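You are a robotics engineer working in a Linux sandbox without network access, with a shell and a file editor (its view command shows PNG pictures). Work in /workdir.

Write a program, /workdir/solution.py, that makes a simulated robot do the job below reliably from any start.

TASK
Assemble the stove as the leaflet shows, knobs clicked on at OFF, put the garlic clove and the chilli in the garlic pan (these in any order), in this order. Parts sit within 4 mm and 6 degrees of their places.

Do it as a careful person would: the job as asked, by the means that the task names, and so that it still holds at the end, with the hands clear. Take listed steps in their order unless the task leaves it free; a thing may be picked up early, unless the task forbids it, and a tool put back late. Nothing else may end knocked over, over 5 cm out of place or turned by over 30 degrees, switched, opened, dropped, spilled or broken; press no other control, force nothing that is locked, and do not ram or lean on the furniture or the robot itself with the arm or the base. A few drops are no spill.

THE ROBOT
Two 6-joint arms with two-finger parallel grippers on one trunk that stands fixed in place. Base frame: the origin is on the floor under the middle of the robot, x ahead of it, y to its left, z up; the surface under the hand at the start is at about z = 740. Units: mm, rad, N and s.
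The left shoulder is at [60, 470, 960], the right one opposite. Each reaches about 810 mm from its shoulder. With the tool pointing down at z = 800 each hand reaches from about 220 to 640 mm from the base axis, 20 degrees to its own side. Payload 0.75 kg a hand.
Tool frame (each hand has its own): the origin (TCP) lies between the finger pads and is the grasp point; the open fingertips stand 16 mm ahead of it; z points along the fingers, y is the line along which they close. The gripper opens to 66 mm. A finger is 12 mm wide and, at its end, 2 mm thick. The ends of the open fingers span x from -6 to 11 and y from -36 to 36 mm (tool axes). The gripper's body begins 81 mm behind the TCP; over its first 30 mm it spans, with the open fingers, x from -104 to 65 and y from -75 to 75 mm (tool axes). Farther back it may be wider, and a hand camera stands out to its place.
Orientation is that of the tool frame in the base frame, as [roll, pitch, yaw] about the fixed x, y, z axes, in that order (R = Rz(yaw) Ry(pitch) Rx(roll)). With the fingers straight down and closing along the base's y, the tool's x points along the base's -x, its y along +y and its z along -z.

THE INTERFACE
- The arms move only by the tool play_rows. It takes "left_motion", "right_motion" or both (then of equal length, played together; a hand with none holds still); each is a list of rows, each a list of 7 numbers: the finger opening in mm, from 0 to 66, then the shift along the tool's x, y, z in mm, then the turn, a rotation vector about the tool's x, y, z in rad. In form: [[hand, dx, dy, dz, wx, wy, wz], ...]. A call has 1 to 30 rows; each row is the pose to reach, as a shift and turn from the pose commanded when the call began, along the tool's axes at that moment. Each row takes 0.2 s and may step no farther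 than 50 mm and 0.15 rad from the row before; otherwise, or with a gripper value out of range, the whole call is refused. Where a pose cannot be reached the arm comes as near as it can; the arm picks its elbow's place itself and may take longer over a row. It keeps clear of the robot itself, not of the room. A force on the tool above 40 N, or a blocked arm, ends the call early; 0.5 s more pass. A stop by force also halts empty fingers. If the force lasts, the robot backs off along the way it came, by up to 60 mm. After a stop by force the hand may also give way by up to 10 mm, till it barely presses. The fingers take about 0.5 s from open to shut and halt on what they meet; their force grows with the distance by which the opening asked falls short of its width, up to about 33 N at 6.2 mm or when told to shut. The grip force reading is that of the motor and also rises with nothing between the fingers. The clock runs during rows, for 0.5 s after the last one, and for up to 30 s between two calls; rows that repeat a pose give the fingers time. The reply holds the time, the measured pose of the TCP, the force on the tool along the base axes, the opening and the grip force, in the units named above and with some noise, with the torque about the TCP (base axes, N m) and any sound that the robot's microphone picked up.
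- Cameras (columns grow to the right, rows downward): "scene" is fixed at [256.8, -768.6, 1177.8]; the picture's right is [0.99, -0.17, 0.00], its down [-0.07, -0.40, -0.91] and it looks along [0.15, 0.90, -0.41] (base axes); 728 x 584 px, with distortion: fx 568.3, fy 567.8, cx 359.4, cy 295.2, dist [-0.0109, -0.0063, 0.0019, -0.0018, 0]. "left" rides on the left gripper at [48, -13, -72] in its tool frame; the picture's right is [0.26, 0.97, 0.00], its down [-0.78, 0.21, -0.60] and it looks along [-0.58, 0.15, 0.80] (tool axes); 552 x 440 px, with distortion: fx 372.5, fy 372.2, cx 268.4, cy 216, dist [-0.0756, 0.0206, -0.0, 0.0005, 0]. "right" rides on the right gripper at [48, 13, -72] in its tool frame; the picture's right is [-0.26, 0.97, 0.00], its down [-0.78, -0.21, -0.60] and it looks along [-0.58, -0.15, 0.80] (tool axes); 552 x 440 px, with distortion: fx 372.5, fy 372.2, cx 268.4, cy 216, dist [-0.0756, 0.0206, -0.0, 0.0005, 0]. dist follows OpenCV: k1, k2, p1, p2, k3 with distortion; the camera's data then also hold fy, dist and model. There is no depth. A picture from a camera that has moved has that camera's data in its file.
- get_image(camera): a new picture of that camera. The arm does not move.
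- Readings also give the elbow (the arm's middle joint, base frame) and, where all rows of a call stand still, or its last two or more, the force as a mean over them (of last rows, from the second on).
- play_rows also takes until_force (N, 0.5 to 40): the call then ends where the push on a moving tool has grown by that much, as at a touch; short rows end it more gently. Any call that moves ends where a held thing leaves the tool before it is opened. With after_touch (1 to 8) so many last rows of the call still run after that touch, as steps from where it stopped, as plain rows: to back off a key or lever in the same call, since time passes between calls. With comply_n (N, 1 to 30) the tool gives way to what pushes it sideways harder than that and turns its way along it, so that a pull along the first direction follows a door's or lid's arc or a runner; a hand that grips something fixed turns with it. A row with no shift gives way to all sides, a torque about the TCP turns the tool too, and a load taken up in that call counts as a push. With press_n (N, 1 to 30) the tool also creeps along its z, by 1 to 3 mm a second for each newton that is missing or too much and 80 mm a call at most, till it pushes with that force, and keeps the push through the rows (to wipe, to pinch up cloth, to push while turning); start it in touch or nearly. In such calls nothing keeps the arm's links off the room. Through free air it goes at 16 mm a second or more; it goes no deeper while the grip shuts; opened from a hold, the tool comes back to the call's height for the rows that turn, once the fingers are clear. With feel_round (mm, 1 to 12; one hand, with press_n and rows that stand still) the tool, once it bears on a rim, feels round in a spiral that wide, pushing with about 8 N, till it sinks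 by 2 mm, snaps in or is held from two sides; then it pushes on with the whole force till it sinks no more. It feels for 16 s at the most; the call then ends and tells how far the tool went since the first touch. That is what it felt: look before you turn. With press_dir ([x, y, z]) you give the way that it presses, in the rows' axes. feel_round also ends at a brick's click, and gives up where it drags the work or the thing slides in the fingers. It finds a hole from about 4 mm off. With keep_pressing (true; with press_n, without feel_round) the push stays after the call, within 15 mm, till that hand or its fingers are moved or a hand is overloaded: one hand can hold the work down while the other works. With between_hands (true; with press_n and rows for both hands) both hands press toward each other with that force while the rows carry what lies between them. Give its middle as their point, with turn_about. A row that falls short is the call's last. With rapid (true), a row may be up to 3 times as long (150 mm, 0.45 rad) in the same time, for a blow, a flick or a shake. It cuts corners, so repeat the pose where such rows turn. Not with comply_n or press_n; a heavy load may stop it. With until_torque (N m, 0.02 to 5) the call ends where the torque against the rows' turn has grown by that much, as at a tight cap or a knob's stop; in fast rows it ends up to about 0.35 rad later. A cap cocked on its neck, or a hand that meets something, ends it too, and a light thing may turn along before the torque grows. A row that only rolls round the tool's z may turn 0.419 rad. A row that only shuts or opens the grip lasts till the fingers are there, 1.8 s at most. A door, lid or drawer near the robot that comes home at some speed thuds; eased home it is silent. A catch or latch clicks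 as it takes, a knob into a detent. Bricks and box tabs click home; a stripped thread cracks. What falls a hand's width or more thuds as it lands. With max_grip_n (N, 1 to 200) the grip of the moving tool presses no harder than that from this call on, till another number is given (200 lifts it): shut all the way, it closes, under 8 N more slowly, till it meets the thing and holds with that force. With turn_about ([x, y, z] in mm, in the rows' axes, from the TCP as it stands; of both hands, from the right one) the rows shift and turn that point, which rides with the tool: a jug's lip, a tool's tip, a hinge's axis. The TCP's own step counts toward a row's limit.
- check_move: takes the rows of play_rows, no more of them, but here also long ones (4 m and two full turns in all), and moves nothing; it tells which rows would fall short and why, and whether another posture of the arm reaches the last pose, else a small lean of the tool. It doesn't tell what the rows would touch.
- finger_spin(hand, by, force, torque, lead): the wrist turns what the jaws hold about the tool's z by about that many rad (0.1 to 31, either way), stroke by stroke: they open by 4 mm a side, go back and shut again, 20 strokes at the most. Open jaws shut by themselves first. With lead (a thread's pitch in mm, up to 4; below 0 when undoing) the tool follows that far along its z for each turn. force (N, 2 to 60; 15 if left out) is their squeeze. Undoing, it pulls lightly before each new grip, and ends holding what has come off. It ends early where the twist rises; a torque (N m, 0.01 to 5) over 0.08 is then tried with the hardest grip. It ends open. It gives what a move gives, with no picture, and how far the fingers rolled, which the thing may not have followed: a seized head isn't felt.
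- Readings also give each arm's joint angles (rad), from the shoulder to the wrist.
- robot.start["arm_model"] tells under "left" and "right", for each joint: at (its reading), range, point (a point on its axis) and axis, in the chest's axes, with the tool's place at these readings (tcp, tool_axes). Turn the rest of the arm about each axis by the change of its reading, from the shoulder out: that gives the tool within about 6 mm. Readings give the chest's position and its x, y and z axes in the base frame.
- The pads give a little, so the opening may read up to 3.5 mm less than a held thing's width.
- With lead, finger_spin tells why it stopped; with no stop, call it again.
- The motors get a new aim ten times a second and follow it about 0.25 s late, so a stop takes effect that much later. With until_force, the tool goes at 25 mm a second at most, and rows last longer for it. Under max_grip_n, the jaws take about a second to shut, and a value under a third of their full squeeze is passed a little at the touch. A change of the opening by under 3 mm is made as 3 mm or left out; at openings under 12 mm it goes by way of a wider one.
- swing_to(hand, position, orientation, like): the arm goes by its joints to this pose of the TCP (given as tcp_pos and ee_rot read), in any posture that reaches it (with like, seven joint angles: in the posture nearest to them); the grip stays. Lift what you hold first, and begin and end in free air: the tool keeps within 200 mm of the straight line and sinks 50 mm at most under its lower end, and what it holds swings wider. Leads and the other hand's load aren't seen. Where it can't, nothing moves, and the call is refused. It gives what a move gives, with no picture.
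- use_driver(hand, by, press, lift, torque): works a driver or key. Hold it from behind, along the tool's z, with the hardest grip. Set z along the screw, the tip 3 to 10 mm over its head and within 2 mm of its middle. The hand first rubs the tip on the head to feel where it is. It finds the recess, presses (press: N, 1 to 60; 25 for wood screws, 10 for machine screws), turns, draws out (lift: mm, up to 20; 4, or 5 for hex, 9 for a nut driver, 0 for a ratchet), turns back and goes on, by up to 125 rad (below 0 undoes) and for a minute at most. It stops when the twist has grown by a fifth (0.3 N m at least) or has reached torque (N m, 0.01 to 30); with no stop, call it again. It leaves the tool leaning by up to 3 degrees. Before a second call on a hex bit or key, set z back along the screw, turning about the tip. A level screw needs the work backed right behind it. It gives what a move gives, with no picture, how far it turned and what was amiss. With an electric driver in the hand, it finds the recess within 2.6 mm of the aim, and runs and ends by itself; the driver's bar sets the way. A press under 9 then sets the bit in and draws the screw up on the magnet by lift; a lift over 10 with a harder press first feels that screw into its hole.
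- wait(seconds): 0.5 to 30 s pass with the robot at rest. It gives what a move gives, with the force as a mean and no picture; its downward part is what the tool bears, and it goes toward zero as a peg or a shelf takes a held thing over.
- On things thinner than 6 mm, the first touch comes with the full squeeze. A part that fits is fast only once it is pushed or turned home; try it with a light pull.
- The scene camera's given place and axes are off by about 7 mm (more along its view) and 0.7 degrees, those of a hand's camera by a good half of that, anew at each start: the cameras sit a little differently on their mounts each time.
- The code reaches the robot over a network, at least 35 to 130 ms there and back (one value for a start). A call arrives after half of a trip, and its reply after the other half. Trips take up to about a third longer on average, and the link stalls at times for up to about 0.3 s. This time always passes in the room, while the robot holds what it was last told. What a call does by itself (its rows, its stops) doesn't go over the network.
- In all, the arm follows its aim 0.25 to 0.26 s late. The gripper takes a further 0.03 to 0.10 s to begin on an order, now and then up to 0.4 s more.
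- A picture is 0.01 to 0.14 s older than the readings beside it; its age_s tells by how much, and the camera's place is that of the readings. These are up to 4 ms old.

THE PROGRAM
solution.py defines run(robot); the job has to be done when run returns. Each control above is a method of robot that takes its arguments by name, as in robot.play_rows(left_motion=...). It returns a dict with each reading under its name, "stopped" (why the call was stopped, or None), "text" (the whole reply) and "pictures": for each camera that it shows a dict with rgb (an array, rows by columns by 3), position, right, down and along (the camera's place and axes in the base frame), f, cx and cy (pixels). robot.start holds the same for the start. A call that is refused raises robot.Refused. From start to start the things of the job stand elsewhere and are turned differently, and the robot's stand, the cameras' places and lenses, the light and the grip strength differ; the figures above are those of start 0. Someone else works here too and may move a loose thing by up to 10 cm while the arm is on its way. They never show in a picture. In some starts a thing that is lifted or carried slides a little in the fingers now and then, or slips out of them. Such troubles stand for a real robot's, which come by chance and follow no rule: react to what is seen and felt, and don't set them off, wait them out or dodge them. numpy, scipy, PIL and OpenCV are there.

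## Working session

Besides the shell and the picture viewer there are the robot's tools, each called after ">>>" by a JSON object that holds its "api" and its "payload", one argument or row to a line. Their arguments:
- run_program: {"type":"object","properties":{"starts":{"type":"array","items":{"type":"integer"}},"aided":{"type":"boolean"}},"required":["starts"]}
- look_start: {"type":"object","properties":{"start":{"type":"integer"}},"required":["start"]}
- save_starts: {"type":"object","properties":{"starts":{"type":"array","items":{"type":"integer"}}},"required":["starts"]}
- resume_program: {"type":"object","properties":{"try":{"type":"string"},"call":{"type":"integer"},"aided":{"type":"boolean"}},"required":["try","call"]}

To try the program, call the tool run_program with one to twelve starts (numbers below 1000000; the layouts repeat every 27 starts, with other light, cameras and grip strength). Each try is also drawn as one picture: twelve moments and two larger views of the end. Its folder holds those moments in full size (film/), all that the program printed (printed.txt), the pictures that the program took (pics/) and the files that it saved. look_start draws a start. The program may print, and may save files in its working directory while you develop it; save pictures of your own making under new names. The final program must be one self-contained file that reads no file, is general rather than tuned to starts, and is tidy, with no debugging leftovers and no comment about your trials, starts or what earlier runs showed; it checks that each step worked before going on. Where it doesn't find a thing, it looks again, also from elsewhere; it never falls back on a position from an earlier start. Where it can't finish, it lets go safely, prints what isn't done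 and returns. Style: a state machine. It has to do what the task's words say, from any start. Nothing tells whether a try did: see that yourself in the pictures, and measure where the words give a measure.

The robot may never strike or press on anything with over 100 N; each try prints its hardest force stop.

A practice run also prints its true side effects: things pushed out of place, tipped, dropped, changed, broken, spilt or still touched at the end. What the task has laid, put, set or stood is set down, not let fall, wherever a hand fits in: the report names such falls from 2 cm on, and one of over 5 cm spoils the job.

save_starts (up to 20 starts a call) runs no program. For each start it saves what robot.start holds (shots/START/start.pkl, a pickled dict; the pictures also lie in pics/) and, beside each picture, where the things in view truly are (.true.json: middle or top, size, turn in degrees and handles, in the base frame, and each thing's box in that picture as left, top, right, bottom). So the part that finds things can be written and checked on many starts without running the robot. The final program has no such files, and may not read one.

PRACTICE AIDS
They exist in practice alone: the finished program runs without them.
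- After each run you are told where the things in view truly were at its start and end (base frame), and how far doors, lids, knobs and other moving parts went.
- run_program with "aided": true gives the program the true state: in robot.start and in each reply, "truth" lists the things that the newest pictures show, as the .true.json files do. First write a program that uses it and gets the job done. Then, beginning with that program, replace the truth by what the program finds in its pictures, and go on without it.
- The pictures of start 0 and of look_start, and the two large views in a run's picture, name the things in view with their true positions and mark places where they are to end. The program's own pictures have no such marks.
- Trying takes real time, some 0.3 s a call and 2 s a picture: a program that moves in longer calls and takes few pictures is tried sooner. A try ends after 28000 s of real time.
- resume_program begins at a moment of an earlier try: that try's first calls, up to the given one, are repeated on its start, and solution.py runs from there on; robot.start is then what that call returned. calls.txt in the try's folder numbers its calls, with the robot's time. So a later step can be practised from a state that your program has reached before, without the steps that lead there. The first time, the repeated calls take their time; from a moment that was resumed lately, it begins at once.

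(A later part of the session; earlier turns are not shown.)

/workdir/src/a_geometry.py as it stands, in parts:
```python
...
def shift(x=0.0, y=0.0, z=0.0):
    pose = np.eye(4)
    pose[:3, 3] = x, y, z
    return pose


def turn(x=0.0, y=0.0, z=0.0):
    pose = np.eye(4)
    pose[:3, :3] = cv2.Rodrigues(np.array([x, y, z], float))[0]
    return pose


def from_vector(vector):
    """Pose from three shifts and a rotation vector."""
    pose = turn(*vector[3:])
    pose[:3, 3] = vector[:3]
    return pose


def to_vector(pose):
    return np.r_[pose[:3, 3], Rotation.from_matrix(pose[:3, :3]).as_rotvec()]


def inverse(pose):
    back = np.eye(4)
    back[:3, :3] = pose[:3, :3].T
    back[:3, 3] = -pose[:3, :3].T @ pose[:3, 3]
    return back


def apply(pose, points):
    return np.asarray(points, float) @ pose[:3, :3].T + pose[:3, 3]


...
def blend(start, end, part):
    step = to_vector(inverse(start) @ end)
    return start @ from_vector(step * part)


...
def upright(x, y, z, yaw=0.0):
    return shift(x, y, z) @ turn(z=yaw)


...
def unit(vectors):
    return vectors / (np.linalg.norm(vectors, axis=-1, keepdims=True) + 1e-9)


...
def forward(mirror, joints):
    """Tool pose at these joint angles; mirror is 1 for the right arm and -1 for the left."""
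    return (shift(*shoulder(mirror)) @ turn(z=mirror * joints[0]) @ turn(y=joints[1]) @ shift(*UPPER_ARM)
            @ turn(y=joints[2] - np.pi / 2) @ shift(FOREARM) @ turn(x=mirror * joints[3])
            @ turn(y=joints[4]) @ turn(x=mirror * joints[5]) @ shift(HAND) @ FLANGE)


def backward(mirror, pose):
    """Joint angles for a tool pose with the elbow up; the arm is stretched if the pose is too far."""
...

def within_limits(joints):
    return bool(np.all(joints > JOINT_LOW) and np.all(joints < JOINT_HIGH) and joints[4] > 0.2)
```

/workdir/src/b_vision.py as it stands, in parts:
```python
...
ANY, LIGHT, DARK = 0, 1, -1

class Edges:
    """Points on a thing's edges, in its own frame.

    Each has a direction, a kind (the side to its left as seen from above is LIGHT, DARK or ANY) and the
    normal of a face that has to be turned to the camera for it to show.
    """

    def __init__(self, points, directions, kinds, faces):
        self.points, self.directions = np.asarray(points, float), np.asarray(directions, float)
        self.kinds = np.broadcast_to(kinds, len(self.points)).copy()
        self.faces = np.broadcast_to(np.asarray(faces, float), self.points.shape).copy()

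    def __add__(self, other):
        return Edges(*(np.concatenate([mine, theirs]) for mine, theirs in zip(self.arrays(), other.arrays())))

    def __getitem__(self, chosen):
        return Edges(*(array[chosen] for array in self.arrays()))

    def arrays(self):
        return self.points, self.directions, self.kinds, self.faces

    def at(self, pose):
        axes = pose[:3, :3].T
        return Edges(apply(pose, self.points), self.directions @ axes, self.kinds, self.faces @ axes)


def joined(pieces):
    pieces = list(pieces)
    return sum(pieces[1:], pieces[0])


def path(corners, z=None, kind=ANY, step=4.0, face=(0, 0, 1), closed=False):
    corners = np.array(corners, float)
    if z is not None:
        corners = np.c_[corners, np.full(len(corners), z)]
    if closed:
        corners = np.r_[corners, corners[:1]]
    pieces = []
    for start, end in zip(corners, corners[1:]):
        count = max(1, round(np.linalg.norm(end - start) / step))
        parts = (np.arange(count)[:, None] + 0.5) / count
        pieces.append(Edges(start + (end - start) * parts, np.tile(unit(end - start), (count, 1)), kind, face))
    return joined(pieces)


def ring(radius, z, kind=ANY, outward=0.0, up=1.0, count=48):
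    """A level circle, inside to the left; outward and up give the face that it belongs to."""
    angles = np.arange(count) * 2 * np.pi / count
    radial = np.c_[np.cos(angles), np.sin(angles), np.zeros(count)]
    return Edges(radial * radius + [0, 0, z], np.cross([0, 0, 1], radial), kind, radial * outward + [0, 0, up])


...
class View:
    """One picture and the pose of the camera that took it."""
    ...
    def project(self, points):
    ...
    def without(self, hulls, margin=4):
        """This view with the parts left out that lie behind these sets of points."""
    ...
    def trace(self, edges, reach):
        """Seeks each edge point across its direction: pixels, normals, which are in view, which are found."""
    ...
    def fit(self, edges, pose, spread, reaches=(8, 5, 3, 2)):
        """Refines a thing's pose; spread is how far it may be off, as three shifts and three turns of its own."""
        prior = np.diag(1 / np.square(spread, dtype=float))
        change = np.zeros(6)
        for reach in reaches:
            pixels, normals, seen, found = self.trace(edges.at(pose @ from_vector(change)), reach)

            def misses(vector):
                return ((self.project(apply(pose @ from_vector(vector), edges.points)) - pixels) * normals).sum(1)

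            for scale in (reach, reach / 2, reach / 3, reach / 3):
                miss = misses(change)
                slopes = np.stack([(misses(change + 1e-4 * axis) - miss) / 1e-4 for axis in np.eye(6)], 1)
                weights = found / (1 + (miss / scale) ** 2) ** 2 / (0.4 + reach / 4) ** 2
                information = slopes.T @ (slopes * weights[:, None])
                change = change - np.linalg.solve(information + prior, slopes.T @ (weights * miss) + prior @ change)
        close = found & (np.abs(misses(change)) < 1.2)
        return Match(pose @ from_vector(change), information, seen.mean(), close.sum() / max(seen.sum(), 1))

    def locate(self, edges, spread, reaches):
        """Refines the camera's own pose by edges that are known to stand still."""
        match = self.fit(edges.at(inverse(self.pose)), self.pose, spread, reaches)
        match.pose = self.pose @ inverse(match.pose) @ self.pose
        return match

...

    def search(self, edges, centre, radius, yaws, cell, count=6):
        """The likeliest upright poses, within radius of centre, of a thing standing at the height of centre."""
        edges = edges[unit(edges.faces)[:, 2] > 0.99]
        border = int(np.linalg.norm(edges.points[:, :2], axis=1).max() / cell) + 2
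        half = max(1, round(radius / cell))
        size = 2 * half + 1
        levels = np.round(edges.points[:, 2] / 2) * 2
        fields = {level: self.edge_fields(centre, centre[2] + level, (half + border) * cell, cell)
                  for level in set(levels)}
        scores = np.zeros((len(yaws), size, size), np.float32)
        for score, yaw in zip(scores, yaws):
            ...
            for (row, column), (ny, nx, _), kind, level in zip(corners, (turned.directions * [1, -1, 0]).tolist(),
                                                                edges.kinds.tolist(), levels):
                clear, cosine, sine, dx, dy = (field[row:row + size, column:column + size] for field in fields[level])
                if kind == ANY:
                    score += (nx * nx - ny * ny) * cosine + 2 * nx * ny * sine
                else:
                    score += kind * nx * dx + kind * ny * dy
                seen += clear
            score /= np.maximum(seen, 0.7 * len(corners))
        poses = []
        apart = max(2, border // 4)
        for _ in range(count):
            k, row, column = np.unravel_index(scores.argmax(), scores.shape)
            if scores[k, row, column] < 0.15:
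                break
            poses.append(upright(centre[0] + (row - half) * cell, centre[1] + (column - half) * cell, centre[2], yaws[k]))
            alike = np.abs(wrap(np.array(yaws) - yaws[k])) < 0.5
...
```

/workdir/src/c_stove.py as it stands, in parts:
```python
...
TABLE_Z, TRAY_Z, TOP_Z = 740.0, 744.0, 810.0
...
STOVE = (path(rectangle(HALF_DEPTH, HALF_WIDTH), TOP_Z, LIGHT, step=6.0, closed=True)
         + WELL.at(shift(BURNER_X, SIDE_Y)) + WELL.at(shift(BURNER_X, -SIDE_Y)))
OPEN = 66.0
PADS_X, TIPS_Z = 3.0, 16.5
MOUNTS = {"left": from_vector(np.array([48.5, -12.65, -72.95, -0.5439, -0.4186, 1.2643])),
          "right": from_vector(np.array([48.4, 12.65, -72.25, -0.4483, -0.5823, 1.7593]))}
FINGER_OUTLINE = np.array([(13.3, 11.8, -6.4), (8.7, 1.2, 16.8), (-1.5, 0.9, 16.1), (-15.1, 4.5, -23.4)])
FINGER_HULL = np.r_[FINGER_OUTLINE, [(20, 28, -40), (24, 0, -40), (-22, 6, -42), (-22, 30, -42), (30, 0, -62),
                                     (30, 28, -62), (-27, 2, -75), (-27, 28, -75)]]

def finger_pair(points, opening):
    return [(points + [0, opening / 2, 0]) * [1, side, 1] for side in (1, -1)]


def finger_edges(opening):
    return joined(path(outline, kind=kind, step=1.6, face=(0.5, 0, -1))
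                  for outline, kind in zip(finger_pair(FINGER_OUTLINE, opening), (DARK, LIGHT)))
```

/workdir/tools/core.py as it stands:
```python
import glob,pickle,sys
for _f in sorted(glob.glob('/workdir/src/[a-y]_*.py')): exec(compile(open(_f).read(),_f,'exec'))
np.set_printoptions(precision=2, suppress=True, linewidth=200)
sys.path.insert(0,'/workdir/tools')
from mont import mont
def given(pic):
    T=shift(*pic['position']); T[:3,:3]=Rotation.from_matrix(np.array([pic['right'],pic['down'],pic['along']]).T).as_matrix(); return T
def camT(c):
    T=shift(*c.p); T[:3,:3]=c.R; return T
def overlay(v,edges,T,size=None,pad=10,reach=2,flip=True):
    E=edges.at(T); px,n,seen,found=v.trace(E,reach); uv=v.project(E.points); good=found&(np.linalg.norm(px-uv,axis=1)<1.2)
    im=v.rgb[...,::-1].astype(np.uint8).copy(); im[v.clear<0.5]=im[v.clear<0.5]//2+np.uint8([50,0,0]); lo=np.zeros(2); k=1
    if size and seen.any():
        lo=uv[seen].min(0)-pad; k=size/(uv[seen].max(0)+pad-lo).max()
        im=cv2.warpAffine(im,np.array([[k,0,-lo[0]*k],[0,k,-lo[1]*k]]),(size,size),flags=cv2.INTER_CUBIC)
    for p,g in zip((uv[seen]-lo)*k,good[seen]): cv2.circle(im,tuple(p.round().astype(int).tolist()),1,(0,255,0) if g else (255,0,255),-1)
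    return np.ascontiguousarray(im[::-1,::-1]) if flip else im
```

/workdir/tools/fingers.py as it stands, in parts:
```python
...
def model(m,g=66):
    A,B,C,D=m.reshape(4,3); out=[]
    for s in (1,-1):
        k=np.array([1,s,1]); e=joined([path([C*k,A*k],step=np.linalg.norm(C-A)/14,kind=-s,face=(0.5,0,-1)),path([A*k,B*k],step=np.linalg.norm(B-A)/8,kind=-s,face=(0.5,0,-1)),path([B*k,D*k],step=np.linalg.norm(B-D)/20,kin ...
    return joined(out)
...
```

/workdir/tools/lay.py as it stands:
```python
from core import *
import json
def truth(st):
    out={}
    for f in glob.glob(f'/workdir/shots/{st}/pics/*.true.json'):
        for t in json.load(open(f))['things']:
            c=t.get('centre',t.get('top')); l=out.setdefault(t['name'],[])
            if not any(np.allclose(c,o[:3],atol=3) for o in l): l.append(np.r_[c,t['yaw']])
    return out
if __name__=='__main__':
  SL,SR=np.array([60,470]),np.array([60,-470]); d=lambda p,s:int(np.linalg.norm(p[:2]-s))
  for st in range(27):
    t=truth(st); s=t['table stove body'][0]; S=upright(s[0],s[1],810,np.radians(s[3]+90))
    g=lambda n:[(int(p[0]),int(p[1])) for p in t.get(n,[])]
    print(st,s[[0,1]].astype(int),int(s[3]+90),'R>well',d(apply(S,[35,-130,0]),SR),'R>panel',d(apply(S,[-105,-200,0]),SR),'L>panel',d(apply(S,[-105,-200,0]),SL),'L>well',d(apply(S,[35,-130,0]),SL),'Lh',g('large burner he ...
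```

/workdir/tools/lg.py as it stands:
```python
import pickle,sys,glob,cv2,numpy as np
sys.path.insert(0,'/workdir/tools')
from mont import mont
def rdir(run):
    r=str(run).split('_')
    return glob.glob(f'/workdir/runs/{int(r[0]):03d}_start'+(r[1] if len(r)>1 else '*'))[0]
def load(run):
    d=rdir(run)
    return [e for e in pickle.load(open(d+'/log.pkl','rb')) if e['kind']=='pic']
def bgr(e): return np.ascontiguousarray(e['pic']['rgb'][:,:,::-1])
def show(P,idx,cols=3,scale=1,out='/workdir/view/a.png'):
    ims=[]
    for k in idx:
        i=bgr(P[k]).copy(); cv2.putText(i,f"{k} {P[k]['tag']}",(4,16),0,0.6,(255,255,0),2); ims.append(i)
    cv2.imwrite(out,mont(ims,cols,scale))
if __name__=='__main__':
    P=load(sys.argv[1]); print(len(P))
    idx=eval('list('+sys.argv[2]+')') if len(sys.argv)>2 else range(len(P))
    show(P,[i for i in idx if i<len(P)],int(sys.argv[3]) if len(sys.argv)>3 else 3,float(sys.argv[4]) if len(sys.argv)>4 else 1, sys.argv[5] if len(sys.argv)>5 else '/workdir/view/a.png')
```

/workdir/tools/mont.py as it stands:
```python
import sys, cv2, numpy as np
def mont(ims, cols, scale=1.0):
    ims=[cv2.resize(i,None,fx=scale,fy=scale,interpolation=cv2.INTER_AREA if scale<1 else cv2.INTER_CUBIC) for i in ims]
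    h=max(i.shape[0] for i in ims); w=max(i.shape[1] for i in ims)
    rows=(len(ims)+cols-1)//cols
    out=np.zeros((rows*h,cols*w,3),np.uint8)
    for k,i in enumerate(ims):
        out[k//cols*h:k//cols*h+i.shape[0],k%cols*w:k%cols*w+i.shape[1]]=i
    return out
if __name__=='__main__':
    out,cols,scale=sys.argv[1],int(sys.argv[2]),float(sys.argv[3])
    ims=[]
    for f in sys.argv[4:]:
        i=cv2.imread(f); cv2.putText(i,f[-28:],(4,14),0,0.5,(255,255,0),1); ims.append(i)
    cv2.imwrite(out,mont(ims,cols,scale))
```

View /workdir/view/a.png

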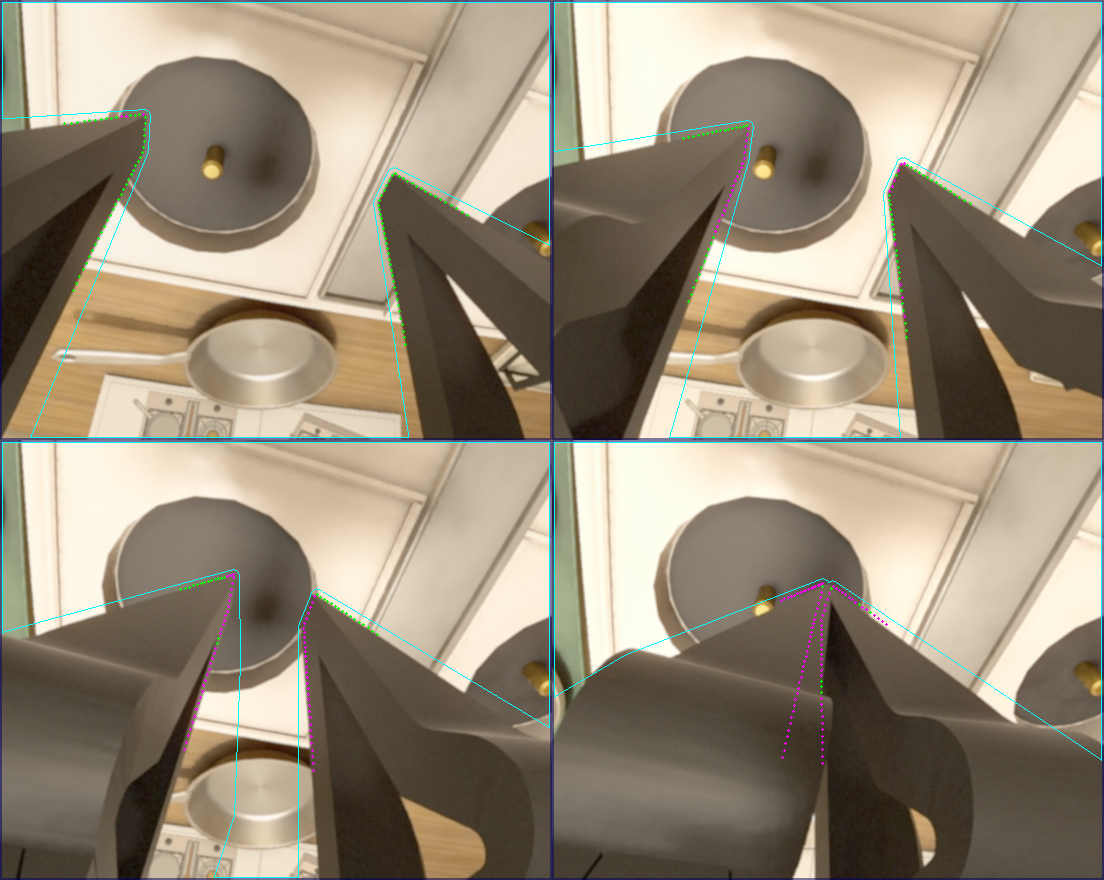

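```bash
cd /workdir && df -h . | tail -1; du -sh runs/005_start0/*; ls runs/005_start0/pics | head -8; cat runs/005_start0/pics/$(ls runs/005_start0/pics | grep json | grep -v true | sed -n 5p); python3 - <<'E'
s=open('src/c_stove.py').read()
s=s.replace("(24, 0, -40), (-22, 6, -42), (-22, 30, -42), (30, 0, -62),","(20, 5, -40), (-22, 6, -42), (-22, 30, -42), (30, 7, -62),").replace("(-27, 2, -75)","(-27, 9, -75)")
open('src/c_stove.py','w').write(s)
s=open('src/a_geometry.py').read()
s=s.replace('''def within_limits''','''def loads(joints):
    """Roughly the torque in N m that the arm's own weight puts on each joint."""
    _, lift, bend, roll, nod, _ = joints
    slope = lift + bend - np.pi / 2
    elbow = 3.75 * np.cos(slope) + 0.7 * (np.cos(slope) * np.cos(nod) - np.sin(slope) * np.cos(roll) * np.sin(nod))
    return np.array([0, elbow + 1.3 * np.cos(lift) + 6.5 * np.sin(lift), elbow,
                     -0.7 * np.cos(slope) * np.sin(roll) * np.sin(nod),
                     0.7 * (np.cos(slope) * np.cos(roll) * np.cos(nod) - np.sin(slope) * np.sin(nod)), 0])


def within_limits''')
open('src/a_geometry.py','w').write(s)
E
cat > src/d_arm.py <<'E'


# ---------------------------------------------------------------- one arm: its calibration, moves and camera

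class Calibration:
    """Where an arm's tool and camera truly are for given joint readings, in the stove's frame."""

    SPREAD = np.r_[0.01, 0.03, 0.03, 0.06, 0.06, 0.06,            # offsets of the joints
                   1e-6, 0.001, 0.002, 0.015, 0.015, 1e-6,        # their give under load
                   30, 30, 4, 0.004, 0.004, 0.1,                  # the arm's foot
                   3.5, 2.5, 4, 0.005, 0.005, 0.005]              # the camera's mount
    JITTER = np.r_[0.3, 0.3, 0.3, 0.002, 0.002, 0.002]

    def __init__(self, side):
        self.side, self.mirror = side, 1 if side == "right" else -1
        self.origin = np.eye(4)
        self.finger_match = None
        self.adopt(np.zeros(len(self.SPREAD)))

    def adopt(self, errors):
        self.errors = errors
        self.offsets, self.give, foot, mount = errors.reshape(4, 6)
        pivot = shift(*shoulder(self.mirror))
        self.foot = self.origin @ pivot @ from_vector(foot) @ inverse(pivot)
        self.mount = MOUNTS[self.side] @ from_vector(mount)

    def tool(self, joints):
        return self.foot @ forward(self.mirror, joints + self.offsets + self.give * loads(joints))

    def joints(self, tool):
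        true = backward(self.mirror, inverse(self.foot) @ tool)
        return true - self.offsets - self.give * loads(true - self.offsets)

    def solve(self, sightings):
        """Fits all errors to the fingers as seen and to (joints, match) pairs that locate the camera."""
        def weight(match, floor):
            spread = np.linalg.inv(match.information / 4 + 1e-6 * np.eye(6)) + np.diag(floor ** 2)
            return np.linalg.cholesky(np.linalg.inv(spread)).T

        weights = [weight(match, self.JITTER) for _, match in sightings]
        finger_weight = weight(self.finger_match, self.JITTER / 3)

        def misses(scaled):
            self.adopt(scaled * self.SPREAD)
            rows = [scaled, finger_weight @ to_vector(inverse(self.finger_match.pose) @ self.mount)]
            for (joints, match), weights_here in zip(sightings, weights):
                miss = weights_here @ to_vector(inverse(match.pose) @ self.tool(joints) @ self.mount)
                rows.append(miss / (1 + miss @ miss / 25) ** 0.4)
            return np.concatenate(rows)

        self.adopt(least_squares(misses, self.errors / self.SPREAD, method="lm").x * self.SPREAD)


class Arm:
    """Moves the tool through true poses, allowing for the sag and the friction of the joints."""

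    SAG = np.array([0, 2.3, 3.0, 0, 10, 0]) * 1e-3

    def __init__(self, robot, side):
        self.robot, self.side = robot, side
        self.calibration = Calibration(side)
        self.mirror = self.calibration.mirror
        self.drift = np.eye(4)
        self.extra_sag = np.zeros(6)
        self.friction = np.array([4, 11, 10, 3, 3, 4]) * 1e-3
        self.opening = OPEN
        self.read(robot.start)
        self.command, self.in_step = self.joints - self.sag(self.joints), False

    def read(self, reply):
        pose = shift(*reply[self.side + "_tcp_pos"])
        pose[:3, :3] = Rotation.from_euler("xyz", reply[self.side + "_ee_rot"]).as_matrix()
        self.joints = backward(self.mirror, pose)
        self.width = reply[self.side + "_gripper_width"]
        self.reply = reply

    @property
    def pose(self):
        return self.drift @ self.calibration.tool(self.joints)

    @property
    def shoulder(self):
        return apply(self.calibration.foot, shoulder(self.mirror))

    def joints_for(self, pose):
        return self.calibration.joints(inverse(self.drift) @ pose)

    def reaches(self, pose):
        return within_limits(self.joints_for(pose))

    def sag(self, joints):
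        return self.SAG * loads(joints) + self.extra_sag

    def play(self, commands, **options):
        """Plays joint commands as rows; tells whether all of them were played."""
        steps, last = [], self.command
        for command in commands:
            step = to_vector(inverse(forward(self.mirror, last)) @ forward(self.mirror, command))
            count = int(max(np.linalg.norm(step[:3]) / 42, np.linalg.norm(step[3:]) / 0.13)) + 1
            steps += list(np.linspace(last, command, count + 1)[1:])
            last = command
        for first in range(0, len(steps), 30):
            chunk = steps[first:first + 30]
            origin = inverse(forward(self.mirror, self.command))
            rows = [[self.opening] + to_vector(origin @ forward(self.mirror, step)).tolist() for step in chunk]
            self.read(self.robot.play_rows(**{self.side + "_motion": rows}, **options))
            self.command = chunk[-1]
            if self.reply["stopped"] or "press_n" in options:
                self.command, self.in_step = self.joints - self.sag(self.joints), False
                return not self.reply["stopped"]
        return True

    def synchronise(self):
        """Makes the commanded pose known again, by a swing to where the arm already is."""
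        if not self.in_step:
            command = self.joints - self.sag(self.joints)
            pose = forward(self.mirror, command)
            try:
                self.read(self.robot.swing_to(hand=self.side, position=pose[:3, 3].tolist(),
                                              orientation=Rotation.from_matrix(pose[:3, :3]).as_euler("xyz").tolist()))
            except self.robot.Refused:
                return
            self.command, self.in_step = command, not self.reply["stopped"]

    def follow(self, poses, free=True, **options):
        """One row for each pose; in free air the sag and friction that show at the end are learnt."""
        resting, ways, commands = self.joints, np.zeros(6), []
        for pose in poses:
            joints = self.joints_for(pose)
            moving = np.abs(joints - resting) > 0.0015
            ways, resting = np.where(moving, np.sign(joints - resting), ways), np.where(moving, joints, resting)
            commands.append(resting - self.sag(resting) + ways * self.friction)
        done = self.play(commands + commands[-1:], **options)
        if done and free:
            surprise = np.clip(self.joints - resting, -0.02, 0.02) * np.abs(ways)
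            self.extra_sag += 0.4 * surprise
            self.friction = np.clip(self.friction - 0.12 * surprise * ways, 0.001, 0.02)
        return done

    def line(self, start, end, step=30.0):
        change = to_vector(inverse(start) @ end)
        count = int(max(np.linalg.norm(change[:3]) / step, np.linalg.norm(change[3:]) / (step * 0.004))) + 1
        return [blend(start, end, (k + 1) / count) for k in range(count)]

    def move(self, pose, step=30.0, free=True, **options):
        return self.follow(self.line(self.pose, pose, step), free, **options)

    def settle(self, pose, tolerance=0.8, point=(0, 0, TIPS_Z), tries=5):
        """Moves till this point of the tool lies within the tolerance of where the pose has it."""
        for _ in range(tries):
            if np.linalg.norm(apply(self.pose, point) - apply(pose, point)) < tolerance:
                break
            if not self.move(pose, 15.0):
                return False
        return True

    def grip(self, opening, force=200.0):
        """Opens or shuts the fingers with the arm at rest."""
        self.opening = float(opening)
        return self.play([self.joints - self.sag(self.joints)] * 5, max_grip_n=force)

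    def picture(self):
        """A new picture, with the joint readings that belong to it."""
        picture = self.robot.get_image(camera=self.side)["pictures"][self.side]
        tool = given_pose(picture) @ inverse(self.given_mount)
        self.joints = backward(self.mirror, tool)
        return picture

    @property
    def given_mount(self):
        start = self.robot.start
        tool = shift(*start[self.side + "_tcp_pos"])
        tool[:3, :3] = Rotation.from_euler("xyz", start[self.side + "_ee_rot"]).as_matrix()
        return inverse(tool) @ given_pose(start["pictures"][self.side])

    def view(self, picture, joints):
        tool = self.drift @ self.calibration.tool(joints)
        return View(picture, tool @ self.calibration.mount).without(
            apply(tool, hull) for hull in finger_pair(FINGER_HULL, self.width))


def given_pose(picture):
    pose = shift(*picture["position"])
    axes = np.array([picture["right"], picture["down"], picture["along"]]).T
    pose[:3, :3] = Rotation.from_matrix(axes).as_matrix()
    return pose
E
cat > tools/t2.py <<'E'
from core import *
from lg import load
from lay import truth
import time
class R: pass
def first_lock(view):
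    best=None
    ax=view.pose; c=ax[:3,3]+ax[:3,2]*(TOP_Z-ax[2,3])/ax[2,2]
    for pose in view.search(STOVE[::2],(c[0],c[1],0),330,np.arange(-0.3,0.31,0.1),7,8,share=0.15):
        v=copy.copy(view); v.pose=inverse(pose)@view.pose
        m=v.locate(STOVE,[20,20,15,.08,.08,.08],(30,20,12,6,3,2))
        if best is None or m.found*m.seen**.3>best[0]: best=(m.found*m.seen**.3,pose,m)
    return best
if __name__=='__main__':
  for st in range(27):
    r=R(); r.start=pickle.load(open(f'/workdir/shots/{st}/start.pkl','rb')); a=Arm(r,'left'); t0=time.time()
    b=first_lock(a.view(r.start['pictures']['left'],a.joints)); s=truth(st)['table stove body'][0]
    print(st,round(b[2].seen,2),round(b[2].found,2),(b[1][:2,3]-s[:2]).round(0),round(time.time()-t0,1),end=' | ')
E
python3 - <<'E'
s=open('/workdir/src/b_vision.py').read()
s=s.replace("yaws, cell, count=6):","yaws, cell, count=6, share=0.7):").replace("0.7 * len(corners)","share * len(corners)")
open('/workdir/src/b_vision.py','w').write(s)
E
cd tools; python3 t2.py
```

```text
/dev/vda        252G  1.8G   80G   3% /
4.0K	runs/005_start0/calls.txt
2.7M	runs/005_start0/film
1.2M	runs/005_start0/film.png
18M	runs/005_start0/log.pkl
12K	runs/005_start0/out.txt
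9.9M	runs/005_start0/pics
0	runs/005_start0/printed.txt
8.0K	runs/005_start0/solution.py
000_left.json
000_left.png
000_right.json
000_right.png
000_scene.json
000_scene.png
004_left.json
004_left.png
{"position": [397.7, 96.1, 1102.1], "right": [-0.677, 0.7319, 0.0776], "down": [0.7075, 0.6182, 0.3424], "along": [0.2027, 0.2867, -0.9363], "f": 372.5, "cx": 268.4, "cy": 216.0, "fy": 372.2, "dist": [-0.0756, 0.0206, -0.0, 0.0005, 0], "model": "radial", "age_s": 0.024}0 0.45 0.99 [16. -7.] 0.3 | 1 0.41 0.98 [-15.  -6.] 0.4 | 2 0.33 0.93 [46. 17.] 0.3 | 3 0.39 0.97 [-2. 27.] 0.3 | 4 0.56 1.0 [ 0. 18.] 0.3 | 5 0.47 0.83 [  2. -20.] 0.3 | 6 0.38 0.94 [-29.  -9.] 0.3 | 7 0.41 0.98 [ 8. 19.] 0.3 | 8 0.49 0.97 [-11. -20.] 0.4 | 9 0.56 0.71 [-18.  17.] 0.4 | 10 0.44 0.98 [ -1. -14.] 0.4 | 11 0.42 0.97 [-10. -13.] 0.3 | 12 0.33 0.9 [ -5. -19.] 0.3 | 13 0.59 0.99 [ 11. -12.] 0.5 | 14 0.37 0.93 [14. -5.] 0.4 | 15 0.44 0.85 [-18.  -8.] 0.3 | 16 0.36 0.96 [ 1. -1.] 0.3 | 17 0.59 0.73 [-12. -13.] 0.3 | 18 0.33 0.94 [  5. -14.] 0.3 | 19 0.36 1.0 [-14.   5.] 0.6 | 20 0.35 0.97 [8. 3.] 0.3 | 21 0.36 0.93 [-9.  3.] 0.3 | 22 0.6 0.99 [-12.  -8.] 0.3 | 23 0.38 0.96 [-40. -17.] 0.3 | 24 0.3 0.78 [  -1. -270.] 0.3 | 25 0.4 0.99 [-39.   6.] 0.5 | 26 0.41 1.0 [19.  2.] 0.4 | 
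```

```bash
cd /workdir/tools && python3 lg.py 4 "[35,37,39,40,41,42,43,45,46]" 3 1
```

```text
47
```

View /workdir/view/a.png

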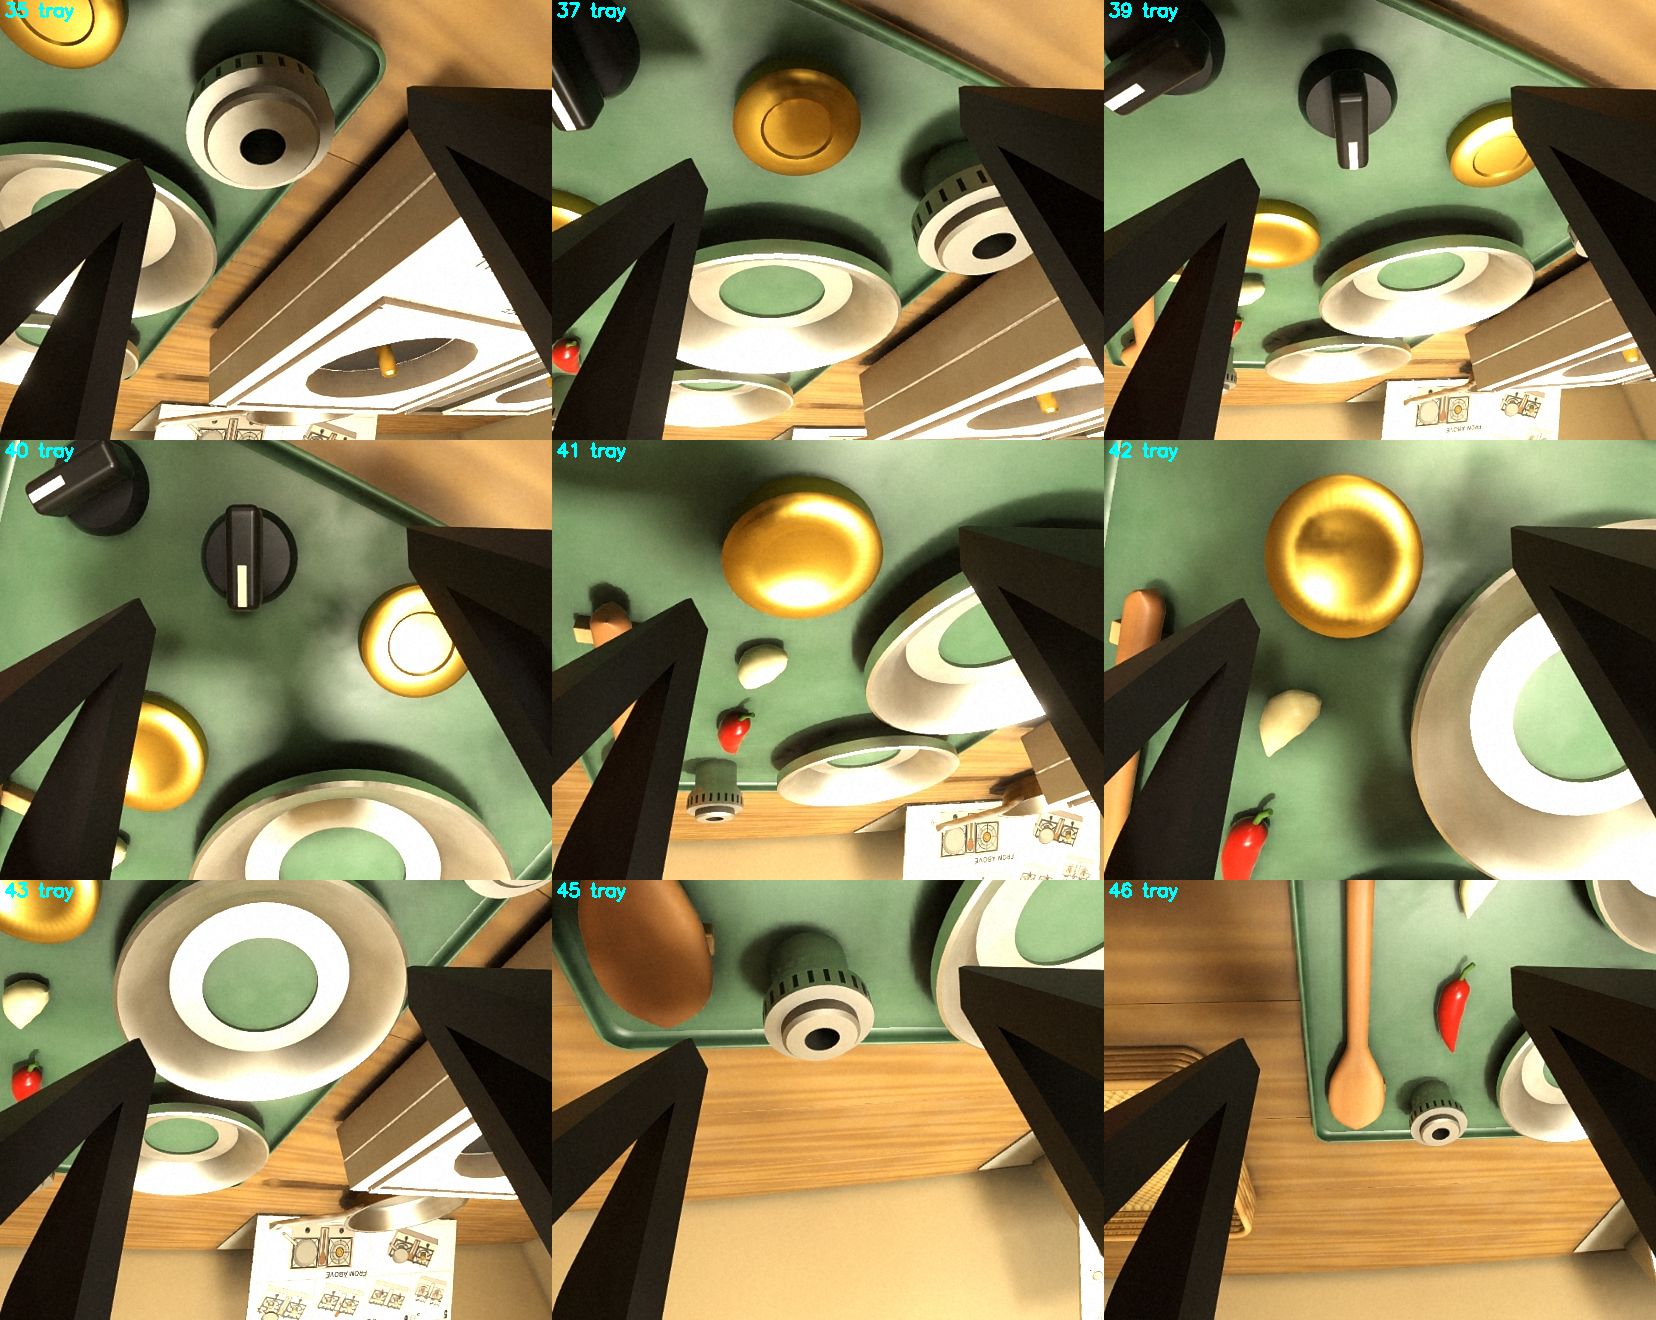

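```bash
cd /workdir/tools && python3 lg.py 6 "[8,9,11,19,20,21,22,23,24]" 3 1
```

```text
32
```

View /workdir/view/a.png

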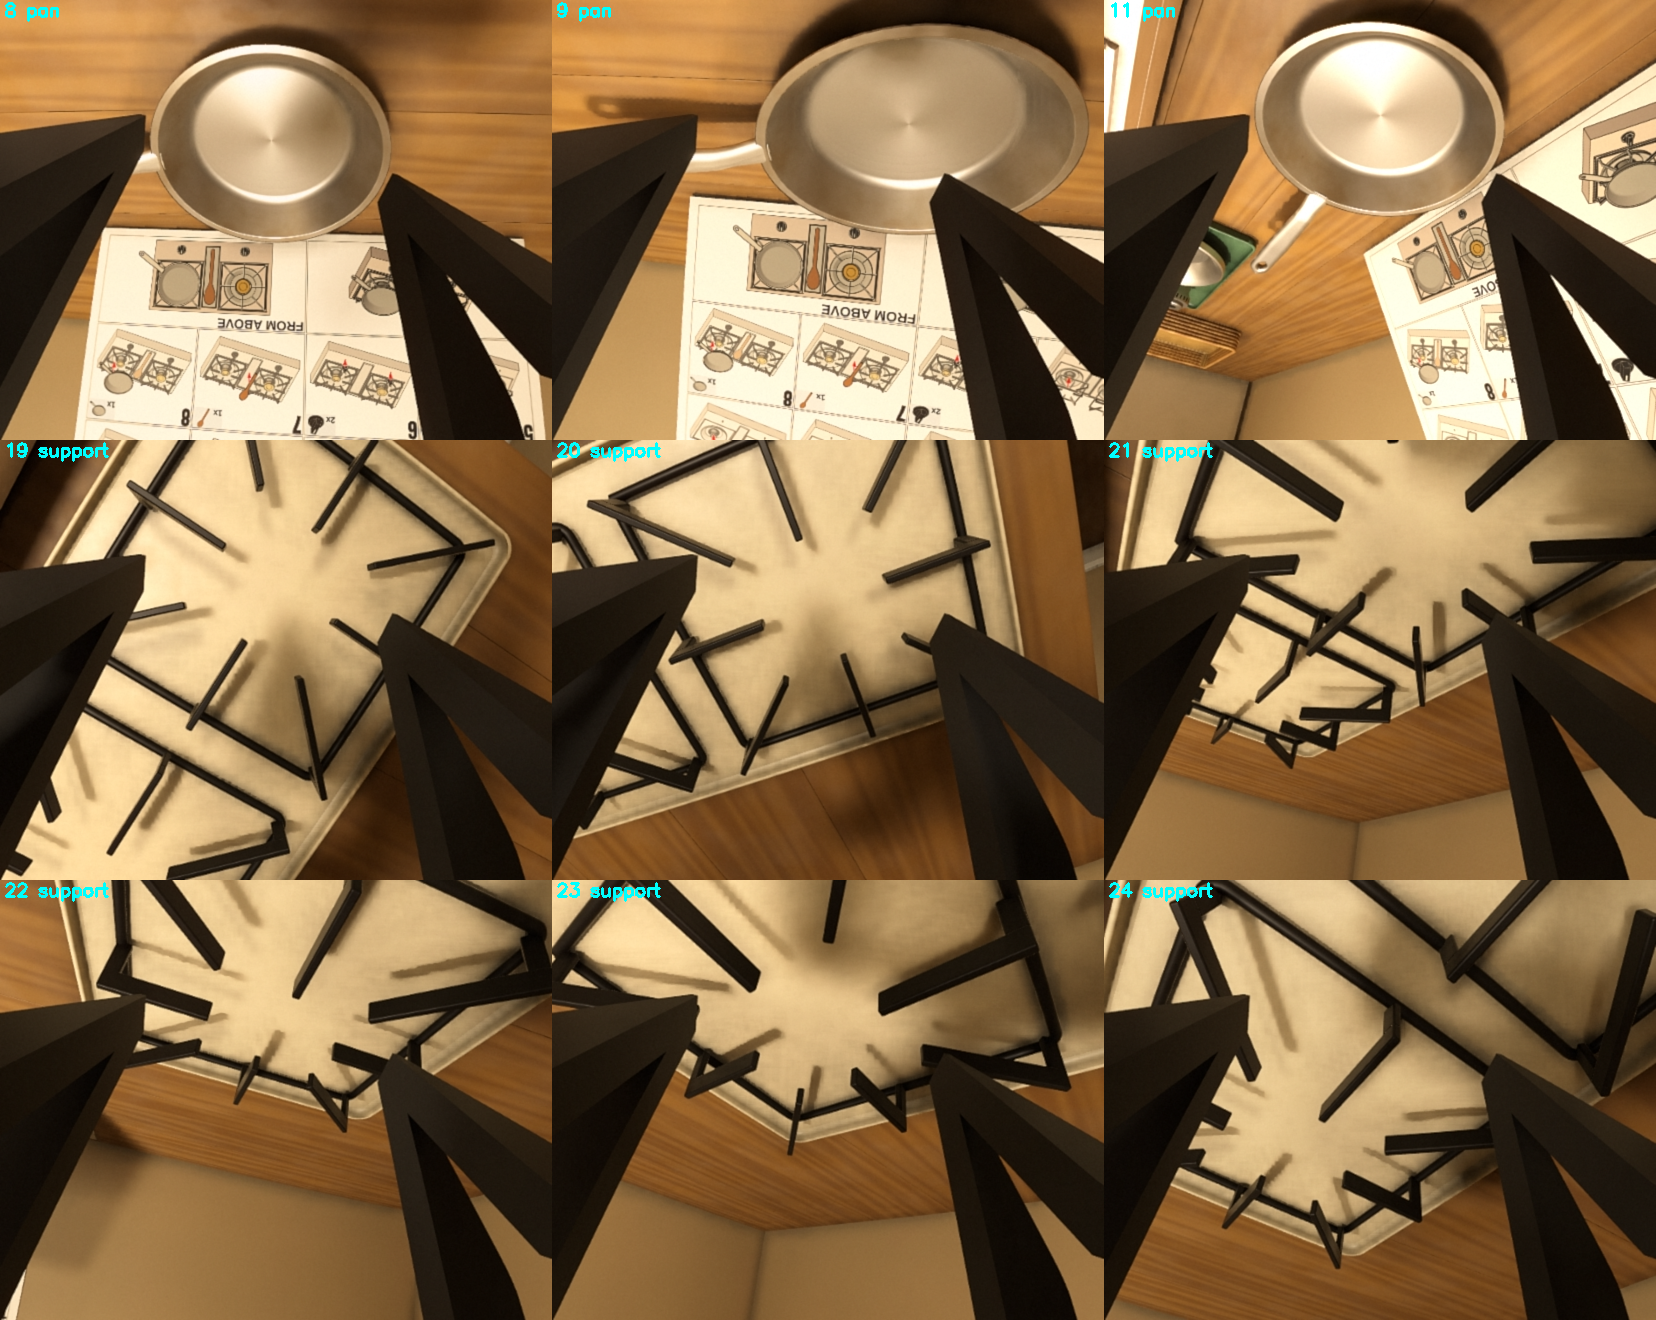

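```bash
cd /workdir && python3 - <<'E'
s=open('src/b_vision.py').read()
a=s.index("class Edges:"); b=s.index("def joined(")
s=s[:a]+'''class Edges:
    """Points on a thing's edges, in its own frame.

    Each has a direction, a kind (the side to its left as seen from above is LIGHT, DARK or ANY) and the
    normal of a face that has to be turned to the camera for it to show. A point with a girth lies on the
    axis of a round rod and shows that far to its left.
    """

    def __init__(self, points, directions, kinds, faces=(0, 0, 1), girths=0.0):
        self.points = np.asarray(points, float)
        self.directions, self.faces = (np.broadcast_to(np.asarray(each, float), self.points.shape)
                                       for each in (directions, faces))
        self.kinds, self.girths = (np.broadcast_to(each, len(self.points)) for each in (kinds, girths))

    def __add__(self, other):
        return Edges(*(np.concatenate([mine, theirs]) for mine, theirs in zip(self.arrays(), other.arrays())))

    def __getitem__(self, chosen):
        return Edges(*(array[chosen] for array in self.arrays()))

    def arrays(self):
        return self.points, self.directions, self.kinds, self.faces, self.girths

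    def at(self, pose):
        axes = pose[:3, :3].T
        return Edges(apply(pose, self.points), self.directions @ axes, self.kinds, self.faces @ axes, self.girths)

    def seen_from(self, eye):
        left = unit(np.cross(self.directions, self.points - eye))
        return Edges(self.points + self.girths[:, None] * left, self.directions, self.kinds, self.faces)


'''+s[b:]
s=s.replace("np.tile(unit(end - start), (count, 1))","unit(end - start)")
s=s.replace('''def ring(''','''def rod(start, end, radius, kind=ANY, step=4.0):
    """Both outlines of a round rod that is of this kind."""
    axis = path([start, end], step=step)
    return joined(Edges(axis.points, axis.directions, -side * kind, girths=side * radius) for side in (1, -1))


def ring(''')
s=s.replace('''            pixels, normals, seen, found = self.trace(edges.at(pose @ from_vector(change)), reach)
''','''            shown = edges.seen_from(apply(inverse(pose @ from_vector(change)), self.pose[:3, 3]))
            pixels, normals, seen, found = self.trace(shown.at(pose @ from_vector(change)), reach)
''')
s=s.replace("from_vector(vector), edges.points))","from_vector(vector), shown.points))")
s=s.replace("edges = edges[unit(edges.faces)[:, 2] > 0.99]","edges = edges[(unit(edges.faces)[:, 2] > 0.99) & (np.abs(edges.directions[:, 2]) < 0.7)].seen_from((0, 0, 1e5))")
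open('src/b_vision.py','w').write(s)
s=open('tools/core.py').read()
s=s.replace("E=edges.at(T);","E=edges.at(T).seen_from(v.pose[:3,3]);")
open('tools/core.py','w').write(s)
E
cat > tools/ba.py <<'E'
from core import *
def ba(model,m0,groups,sig=0.7,spread=(6,6,1.5,.01,.01,.1),sd=(1,1,1,.004,.004,.004),out='/workdir/view/a.png',size=330,cols=5,iters=(6,4,3,2,2),reaches=(10,6,3,2)):
    """groups: list of (view, pose); each view gets its own pose"""
    m0=np.array(m0,float); m=m0.copy(); Ts=[v.fit(model(m),T,spread,reaches).pose for v,T in groups]; n=len(m); T0=[T for v,T in groups]; spread=np.array(spread)
    for reach in iters:
        E=model(m); obs=[v.trace(E.at(T).seen_from(v.pose[:3,3]),reach) for (v,_),T in zip(groups,Ts)]
        def f(y):
            E=model(y[:n]); r=[(y[:n]-m0)/sig*1.0]
            for i,((v,_),T,(px,nn,se,fo)) in enumerate(zip(groups,Ts,obs)):
                Ti=T@from_vector(y[n+6*i:n+6*i+6]); e=((v.project(E.at(Ti).seen_from(v.pose[:3,3]).points)-px)*nn).sum(1)[fo]
                r+= [e/(1+(e/(reach/3))**2)**0.45,to_vector(inverse(T0[i])@Ti)/spread*2]
            return np.concatenate(r)
        s=least_squares(f,np.r_[m,np.zeros(6*len(Ts))],x_scale=np.r_[np.ones(n),np.tile([1,1,1,.02,.02,.02],len(Ts))],max_nfev=8); m=s.x[:n]; Ts=[T@from_vector(s.x[n+6*i:n+6*i+6]) for i,T in enumerate(Ts)]
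    print('model',m.round(2).tolist()); E=model(m); R=[v.fit(E,T,spread,(2,)) for (v,_),T in zip(groups,Ts)]
    for r,T in zip(R,T0): d=to_vector(inverse(T)@r.pose); print('  %.2f %.2f'%(r.seen,r.found),d[:3].round(1),(d[3:]*1e3).round(0),end=';')
    print(); return m,[overlay(v,E,r.pose,size) for (v,_),r in zip(groups,R)]
E
cat > tools/t3.py <<'E'
from ba import *
import jm
A,B,Z=pickle.load(open('/workdir/view/s0.pkl','rb')); C=pickle.load(open('/workdir/view/s6.pkl','rb'))
def vw(e):
    v=View(e['pic'],camT(e['ct'])); tool=v.pose@inverse(MOUNTS[e['side']]@from_vector(np.r_[[0,0,0,0,0,0.]]))
    w=View(e['pic'],MOUNTS[e['side']]); m=w.locate(finger_edges(66),[3.5,2,4,.004,.004,.004],(35,25,16,8,4,2)); w.pose=m.pose; v.clear=w.without(finger_pair(FINGER_HULL,66)).clear; return v
def pan(m):
    r,h,ri,hi,rf,hf,w0,h0,w1,h1=m
    n=14; x=np.linspace(100,204,n)
    return ring(r,h,count=72)+ring(ri,hi,count=60)+ring(rf,hf,outward=-1,up=0.8,count=36)+path([(98,w0,h0),(205,w1,h1)],step=7.7)+path([(98,-w0,h0),(205,-w1,h1)],step=7.7)
def support(m):
    s,r,w,top,bot,r0,r1,e0,e1=m; out=[]
    for k in range(8):
        a,b=(r1,e1) if k%2 else (r0,e0); n=12 if k%2 else 9; bars=[]
        for side in (1,-1):
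            bars+=[path([(a+1,side*w),(b-8,side*w)],top,-side*DARK,(b-a-9)/n,(0,-side,0.3)),path([(a+1,side*w),(b-14,side*w)],bot,-side*DARK,(b-a-15)/n,(0,side,0))]
        bars.append(path([(a,w),(a,-w)],top,DARK,4,(1,0,0.3)))
        if k%2==0: bars+=[rod((s,side*8,r),(s,side*80,r),r,DARK,8) for side in (1,-1)]
        out.append(joined(bars).at(turn(z=k*np.pi/4)))
    return joined(out)
def knob(m):
    r0,r1,h1,w,l,h,p0,p1,pw=m
    return ring(r0,0.3,DARK,outward=1,up=0.45,count=32)+path([(p0,pw),(p0,-pw),(p1,-pw),(p1,pw)],h,LIGHT,2.9,closed=True)+ring(r1,h1,DARK,outward=-1,up=-0.45,count=32)+path([(l,-w+1.5),(l,w-1.5)],h-1,DARK,2.5,(-1,0,-0.1))+path([(-l,w-1.5),(-l,-w+1.5)],h-1,DARK,2.5,(1,0,-0.1))
ims=[]
m,i=ba(pan,[87,38,82,37,64,4,7.5,46,8,59],[(vw(C[k]),upright(712,257,740.5,np.radians(-91))) for k in range(7,12) if 'ct' in C[k] and C[k]['tag']=='pan'],2,reaches=(16,10,6,3)); ims+=i
m,i=ba(support,[88,3,2,34,24,33,52,90,126],[(vw(C[k]),upright(*(( 392,679) if k<22 else (600,668)),744.5,np.radians(-3))) for k in range(19,25)],1,reaches=(16,10,6,3)); ims+=i
m,i=ba(knob,[19,16.5,8,5.5,16.5,25,3.5,16,1.4],[(vw(B[k]),upright(328,-186,744,np.radians(24))) for k in (39,40)]+[(vw(A[k]),upright(328,-186,744,np.radians(24))) for k in (21,23)]+[(vw(A[k]),upright(327,-251,744,np.radians(-41))) for k in (21,23)],1,spread=(6,6,3,.01,.01,.1),reaches=(16,10,6,3)); ims+=i
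cv2.imwrite('/workdir/view/a.png',mont(ims,5))
E
cd tools; time python3 t3.py
```

```text
model [85.67, 36.11, 80.08, 35.8, 62.81, 2.4, 9.75, 44.94, 7.99, 59.16]
  0.84 0.79 [-0.6 -2.   0.3] [-4. -2. -0.];  0.78 0.79 [-0.4 -1.3 -0.4] [  7.   0. -22.];  0.70 0.73 [-0.  -2.3 -0.6] [  0.   1. -18.];  1.00 0.82 [-1.4  0.4 -0.1] [-2.  2.  1.];
model [88.47, 2.55, 1.74, 32.96, 23.59, 34.44, 50.62, 90.0, 126.0]
  0.53 0.87 [ 0.4  0.3 -0.5] [1. 2. 8.];  0.51 0.92 [-0.   0.4 -0.2] [-3. -1.  7.];  0.34 0.92 [0.9 0.3 0.4] [-4.  0.  6.];  0.48 0.84 [1.4 1.3 0.3] [-3.  1.  4.];  0.43 0.90 [0.  2.3 0.4] [-2.  1.  7.];  0.45 0.85 [0.6 1.5 0.1] [-2.  2.  6.];Traceback (most recent call last):
  File "/workdir/tools/t3.py", line 27, in <module>
    m,i=ba(knob,[19,16.5,8,5.5,16.5,25,3.5,16,1.4],[(vw(B[k]),upright(328,-186,744,np.radians(24))) for k in (39,40)]+[(vw(A[k]),upright(328,-186,744,np.radians(24))) for k in (21,23)]+[(vw(A[k]),upright(327,-251,744,np.radians(-41))) for k in (21,23)],1,spread=(6,6,3,.01,.01,.1),reaches=(16,10,6,3)); ims+=i
        ~~^^^^^^^^^^^^^^^^^^^^^^^^^^^^^^^^^^^^^^^^^^^^^^^^^^^^^^^^^^^^^^^^^^^^^^^^^^^^^^^^^^^^^^^^^^^^^^^^^^^^^^^^^^^^^^^^^^^^^^^^^^^^^^^^^^^^^^^^^^^^^^^^^^^^^^^^^^^^^^^^^^^^^^^^^^^^^^^^^^^^^^^^^^^^^^^^^^^^^^^^^^^^^^^^^^^^^^^^^^^^^^^^^^^^^^^^^^^^^^^^^^^^^^^^^^^^^^^^^^^^^^^^^^^^^^^^^^^^^^^^^^^^^^^^^^^
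  File "/workdir/tools/ba.py", line 13, in ba
    s=least_squares(f,np.r_[m,np.zeros(6*len(Ts))],x_scale=np.r_[np.ones(n),np.tile([1,1,1,.02,.02,.02],len(Ts))],max_nfev=8); m=s.x[:n]; Ts=[T@from_vector(s.x[n+6*i:n+6*i+6]) for i,T in enumerate(Ts)]
    return func(*args, **kwargs)
    result = trf(vector_fun.fun, vector_fun.jac, x0, f0, J0, lb, ub, ftol, xtol,
                 gtol, max_nfev, x_scale, loss_function, tr_solver,
                 tr_options.copy(), verbose, callback=callback_wrapped)
    return trf_no_bounds(
        fun, jac, x0, f0, J0, ftol, xtol, gtol, max_nfev, x_scale,
        loss_function, tr_solver, tr_options, verbose, callback=callback)
    f_new = fun(x_new)
    self._update_fun()
    ~~~~~~~~~~~~~~~~^^
    self.f = self.fun_wrapped(xp_copy(self.x))
             ~~~~~~~~~~~~~~~~^^^^^^^^^^^^^^^^^
    return np.atleast_1d(self.fun(x))
                         ~~~~~~~~^^^
    return self.f(x, *self.args, **self.kwargs)
           ~~~~~~^^^^^^^^^^^^^^^^^^^^^^^^^^^^^^
  File "/workdir/tools/ba.py", line 10, in f
    Ti=T@from_vector(y[n+6*i:n+6*i+6]); e=((v.project(E.at(Ti).seen_from(v.pose[:3,3]).points)-px)*nn).sum(1)[fo]
                                            ~~~~~~~~~~~~~~~~~~~~~~~~~~~~~~~~~~~~~~~~~~~~~~~~~~^~~
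ValueError: operands could not be broadcast together with shapes (82,2) (80,2) 

real	0m14.422s
user	0m19.906s
sys	0m0.324s
```

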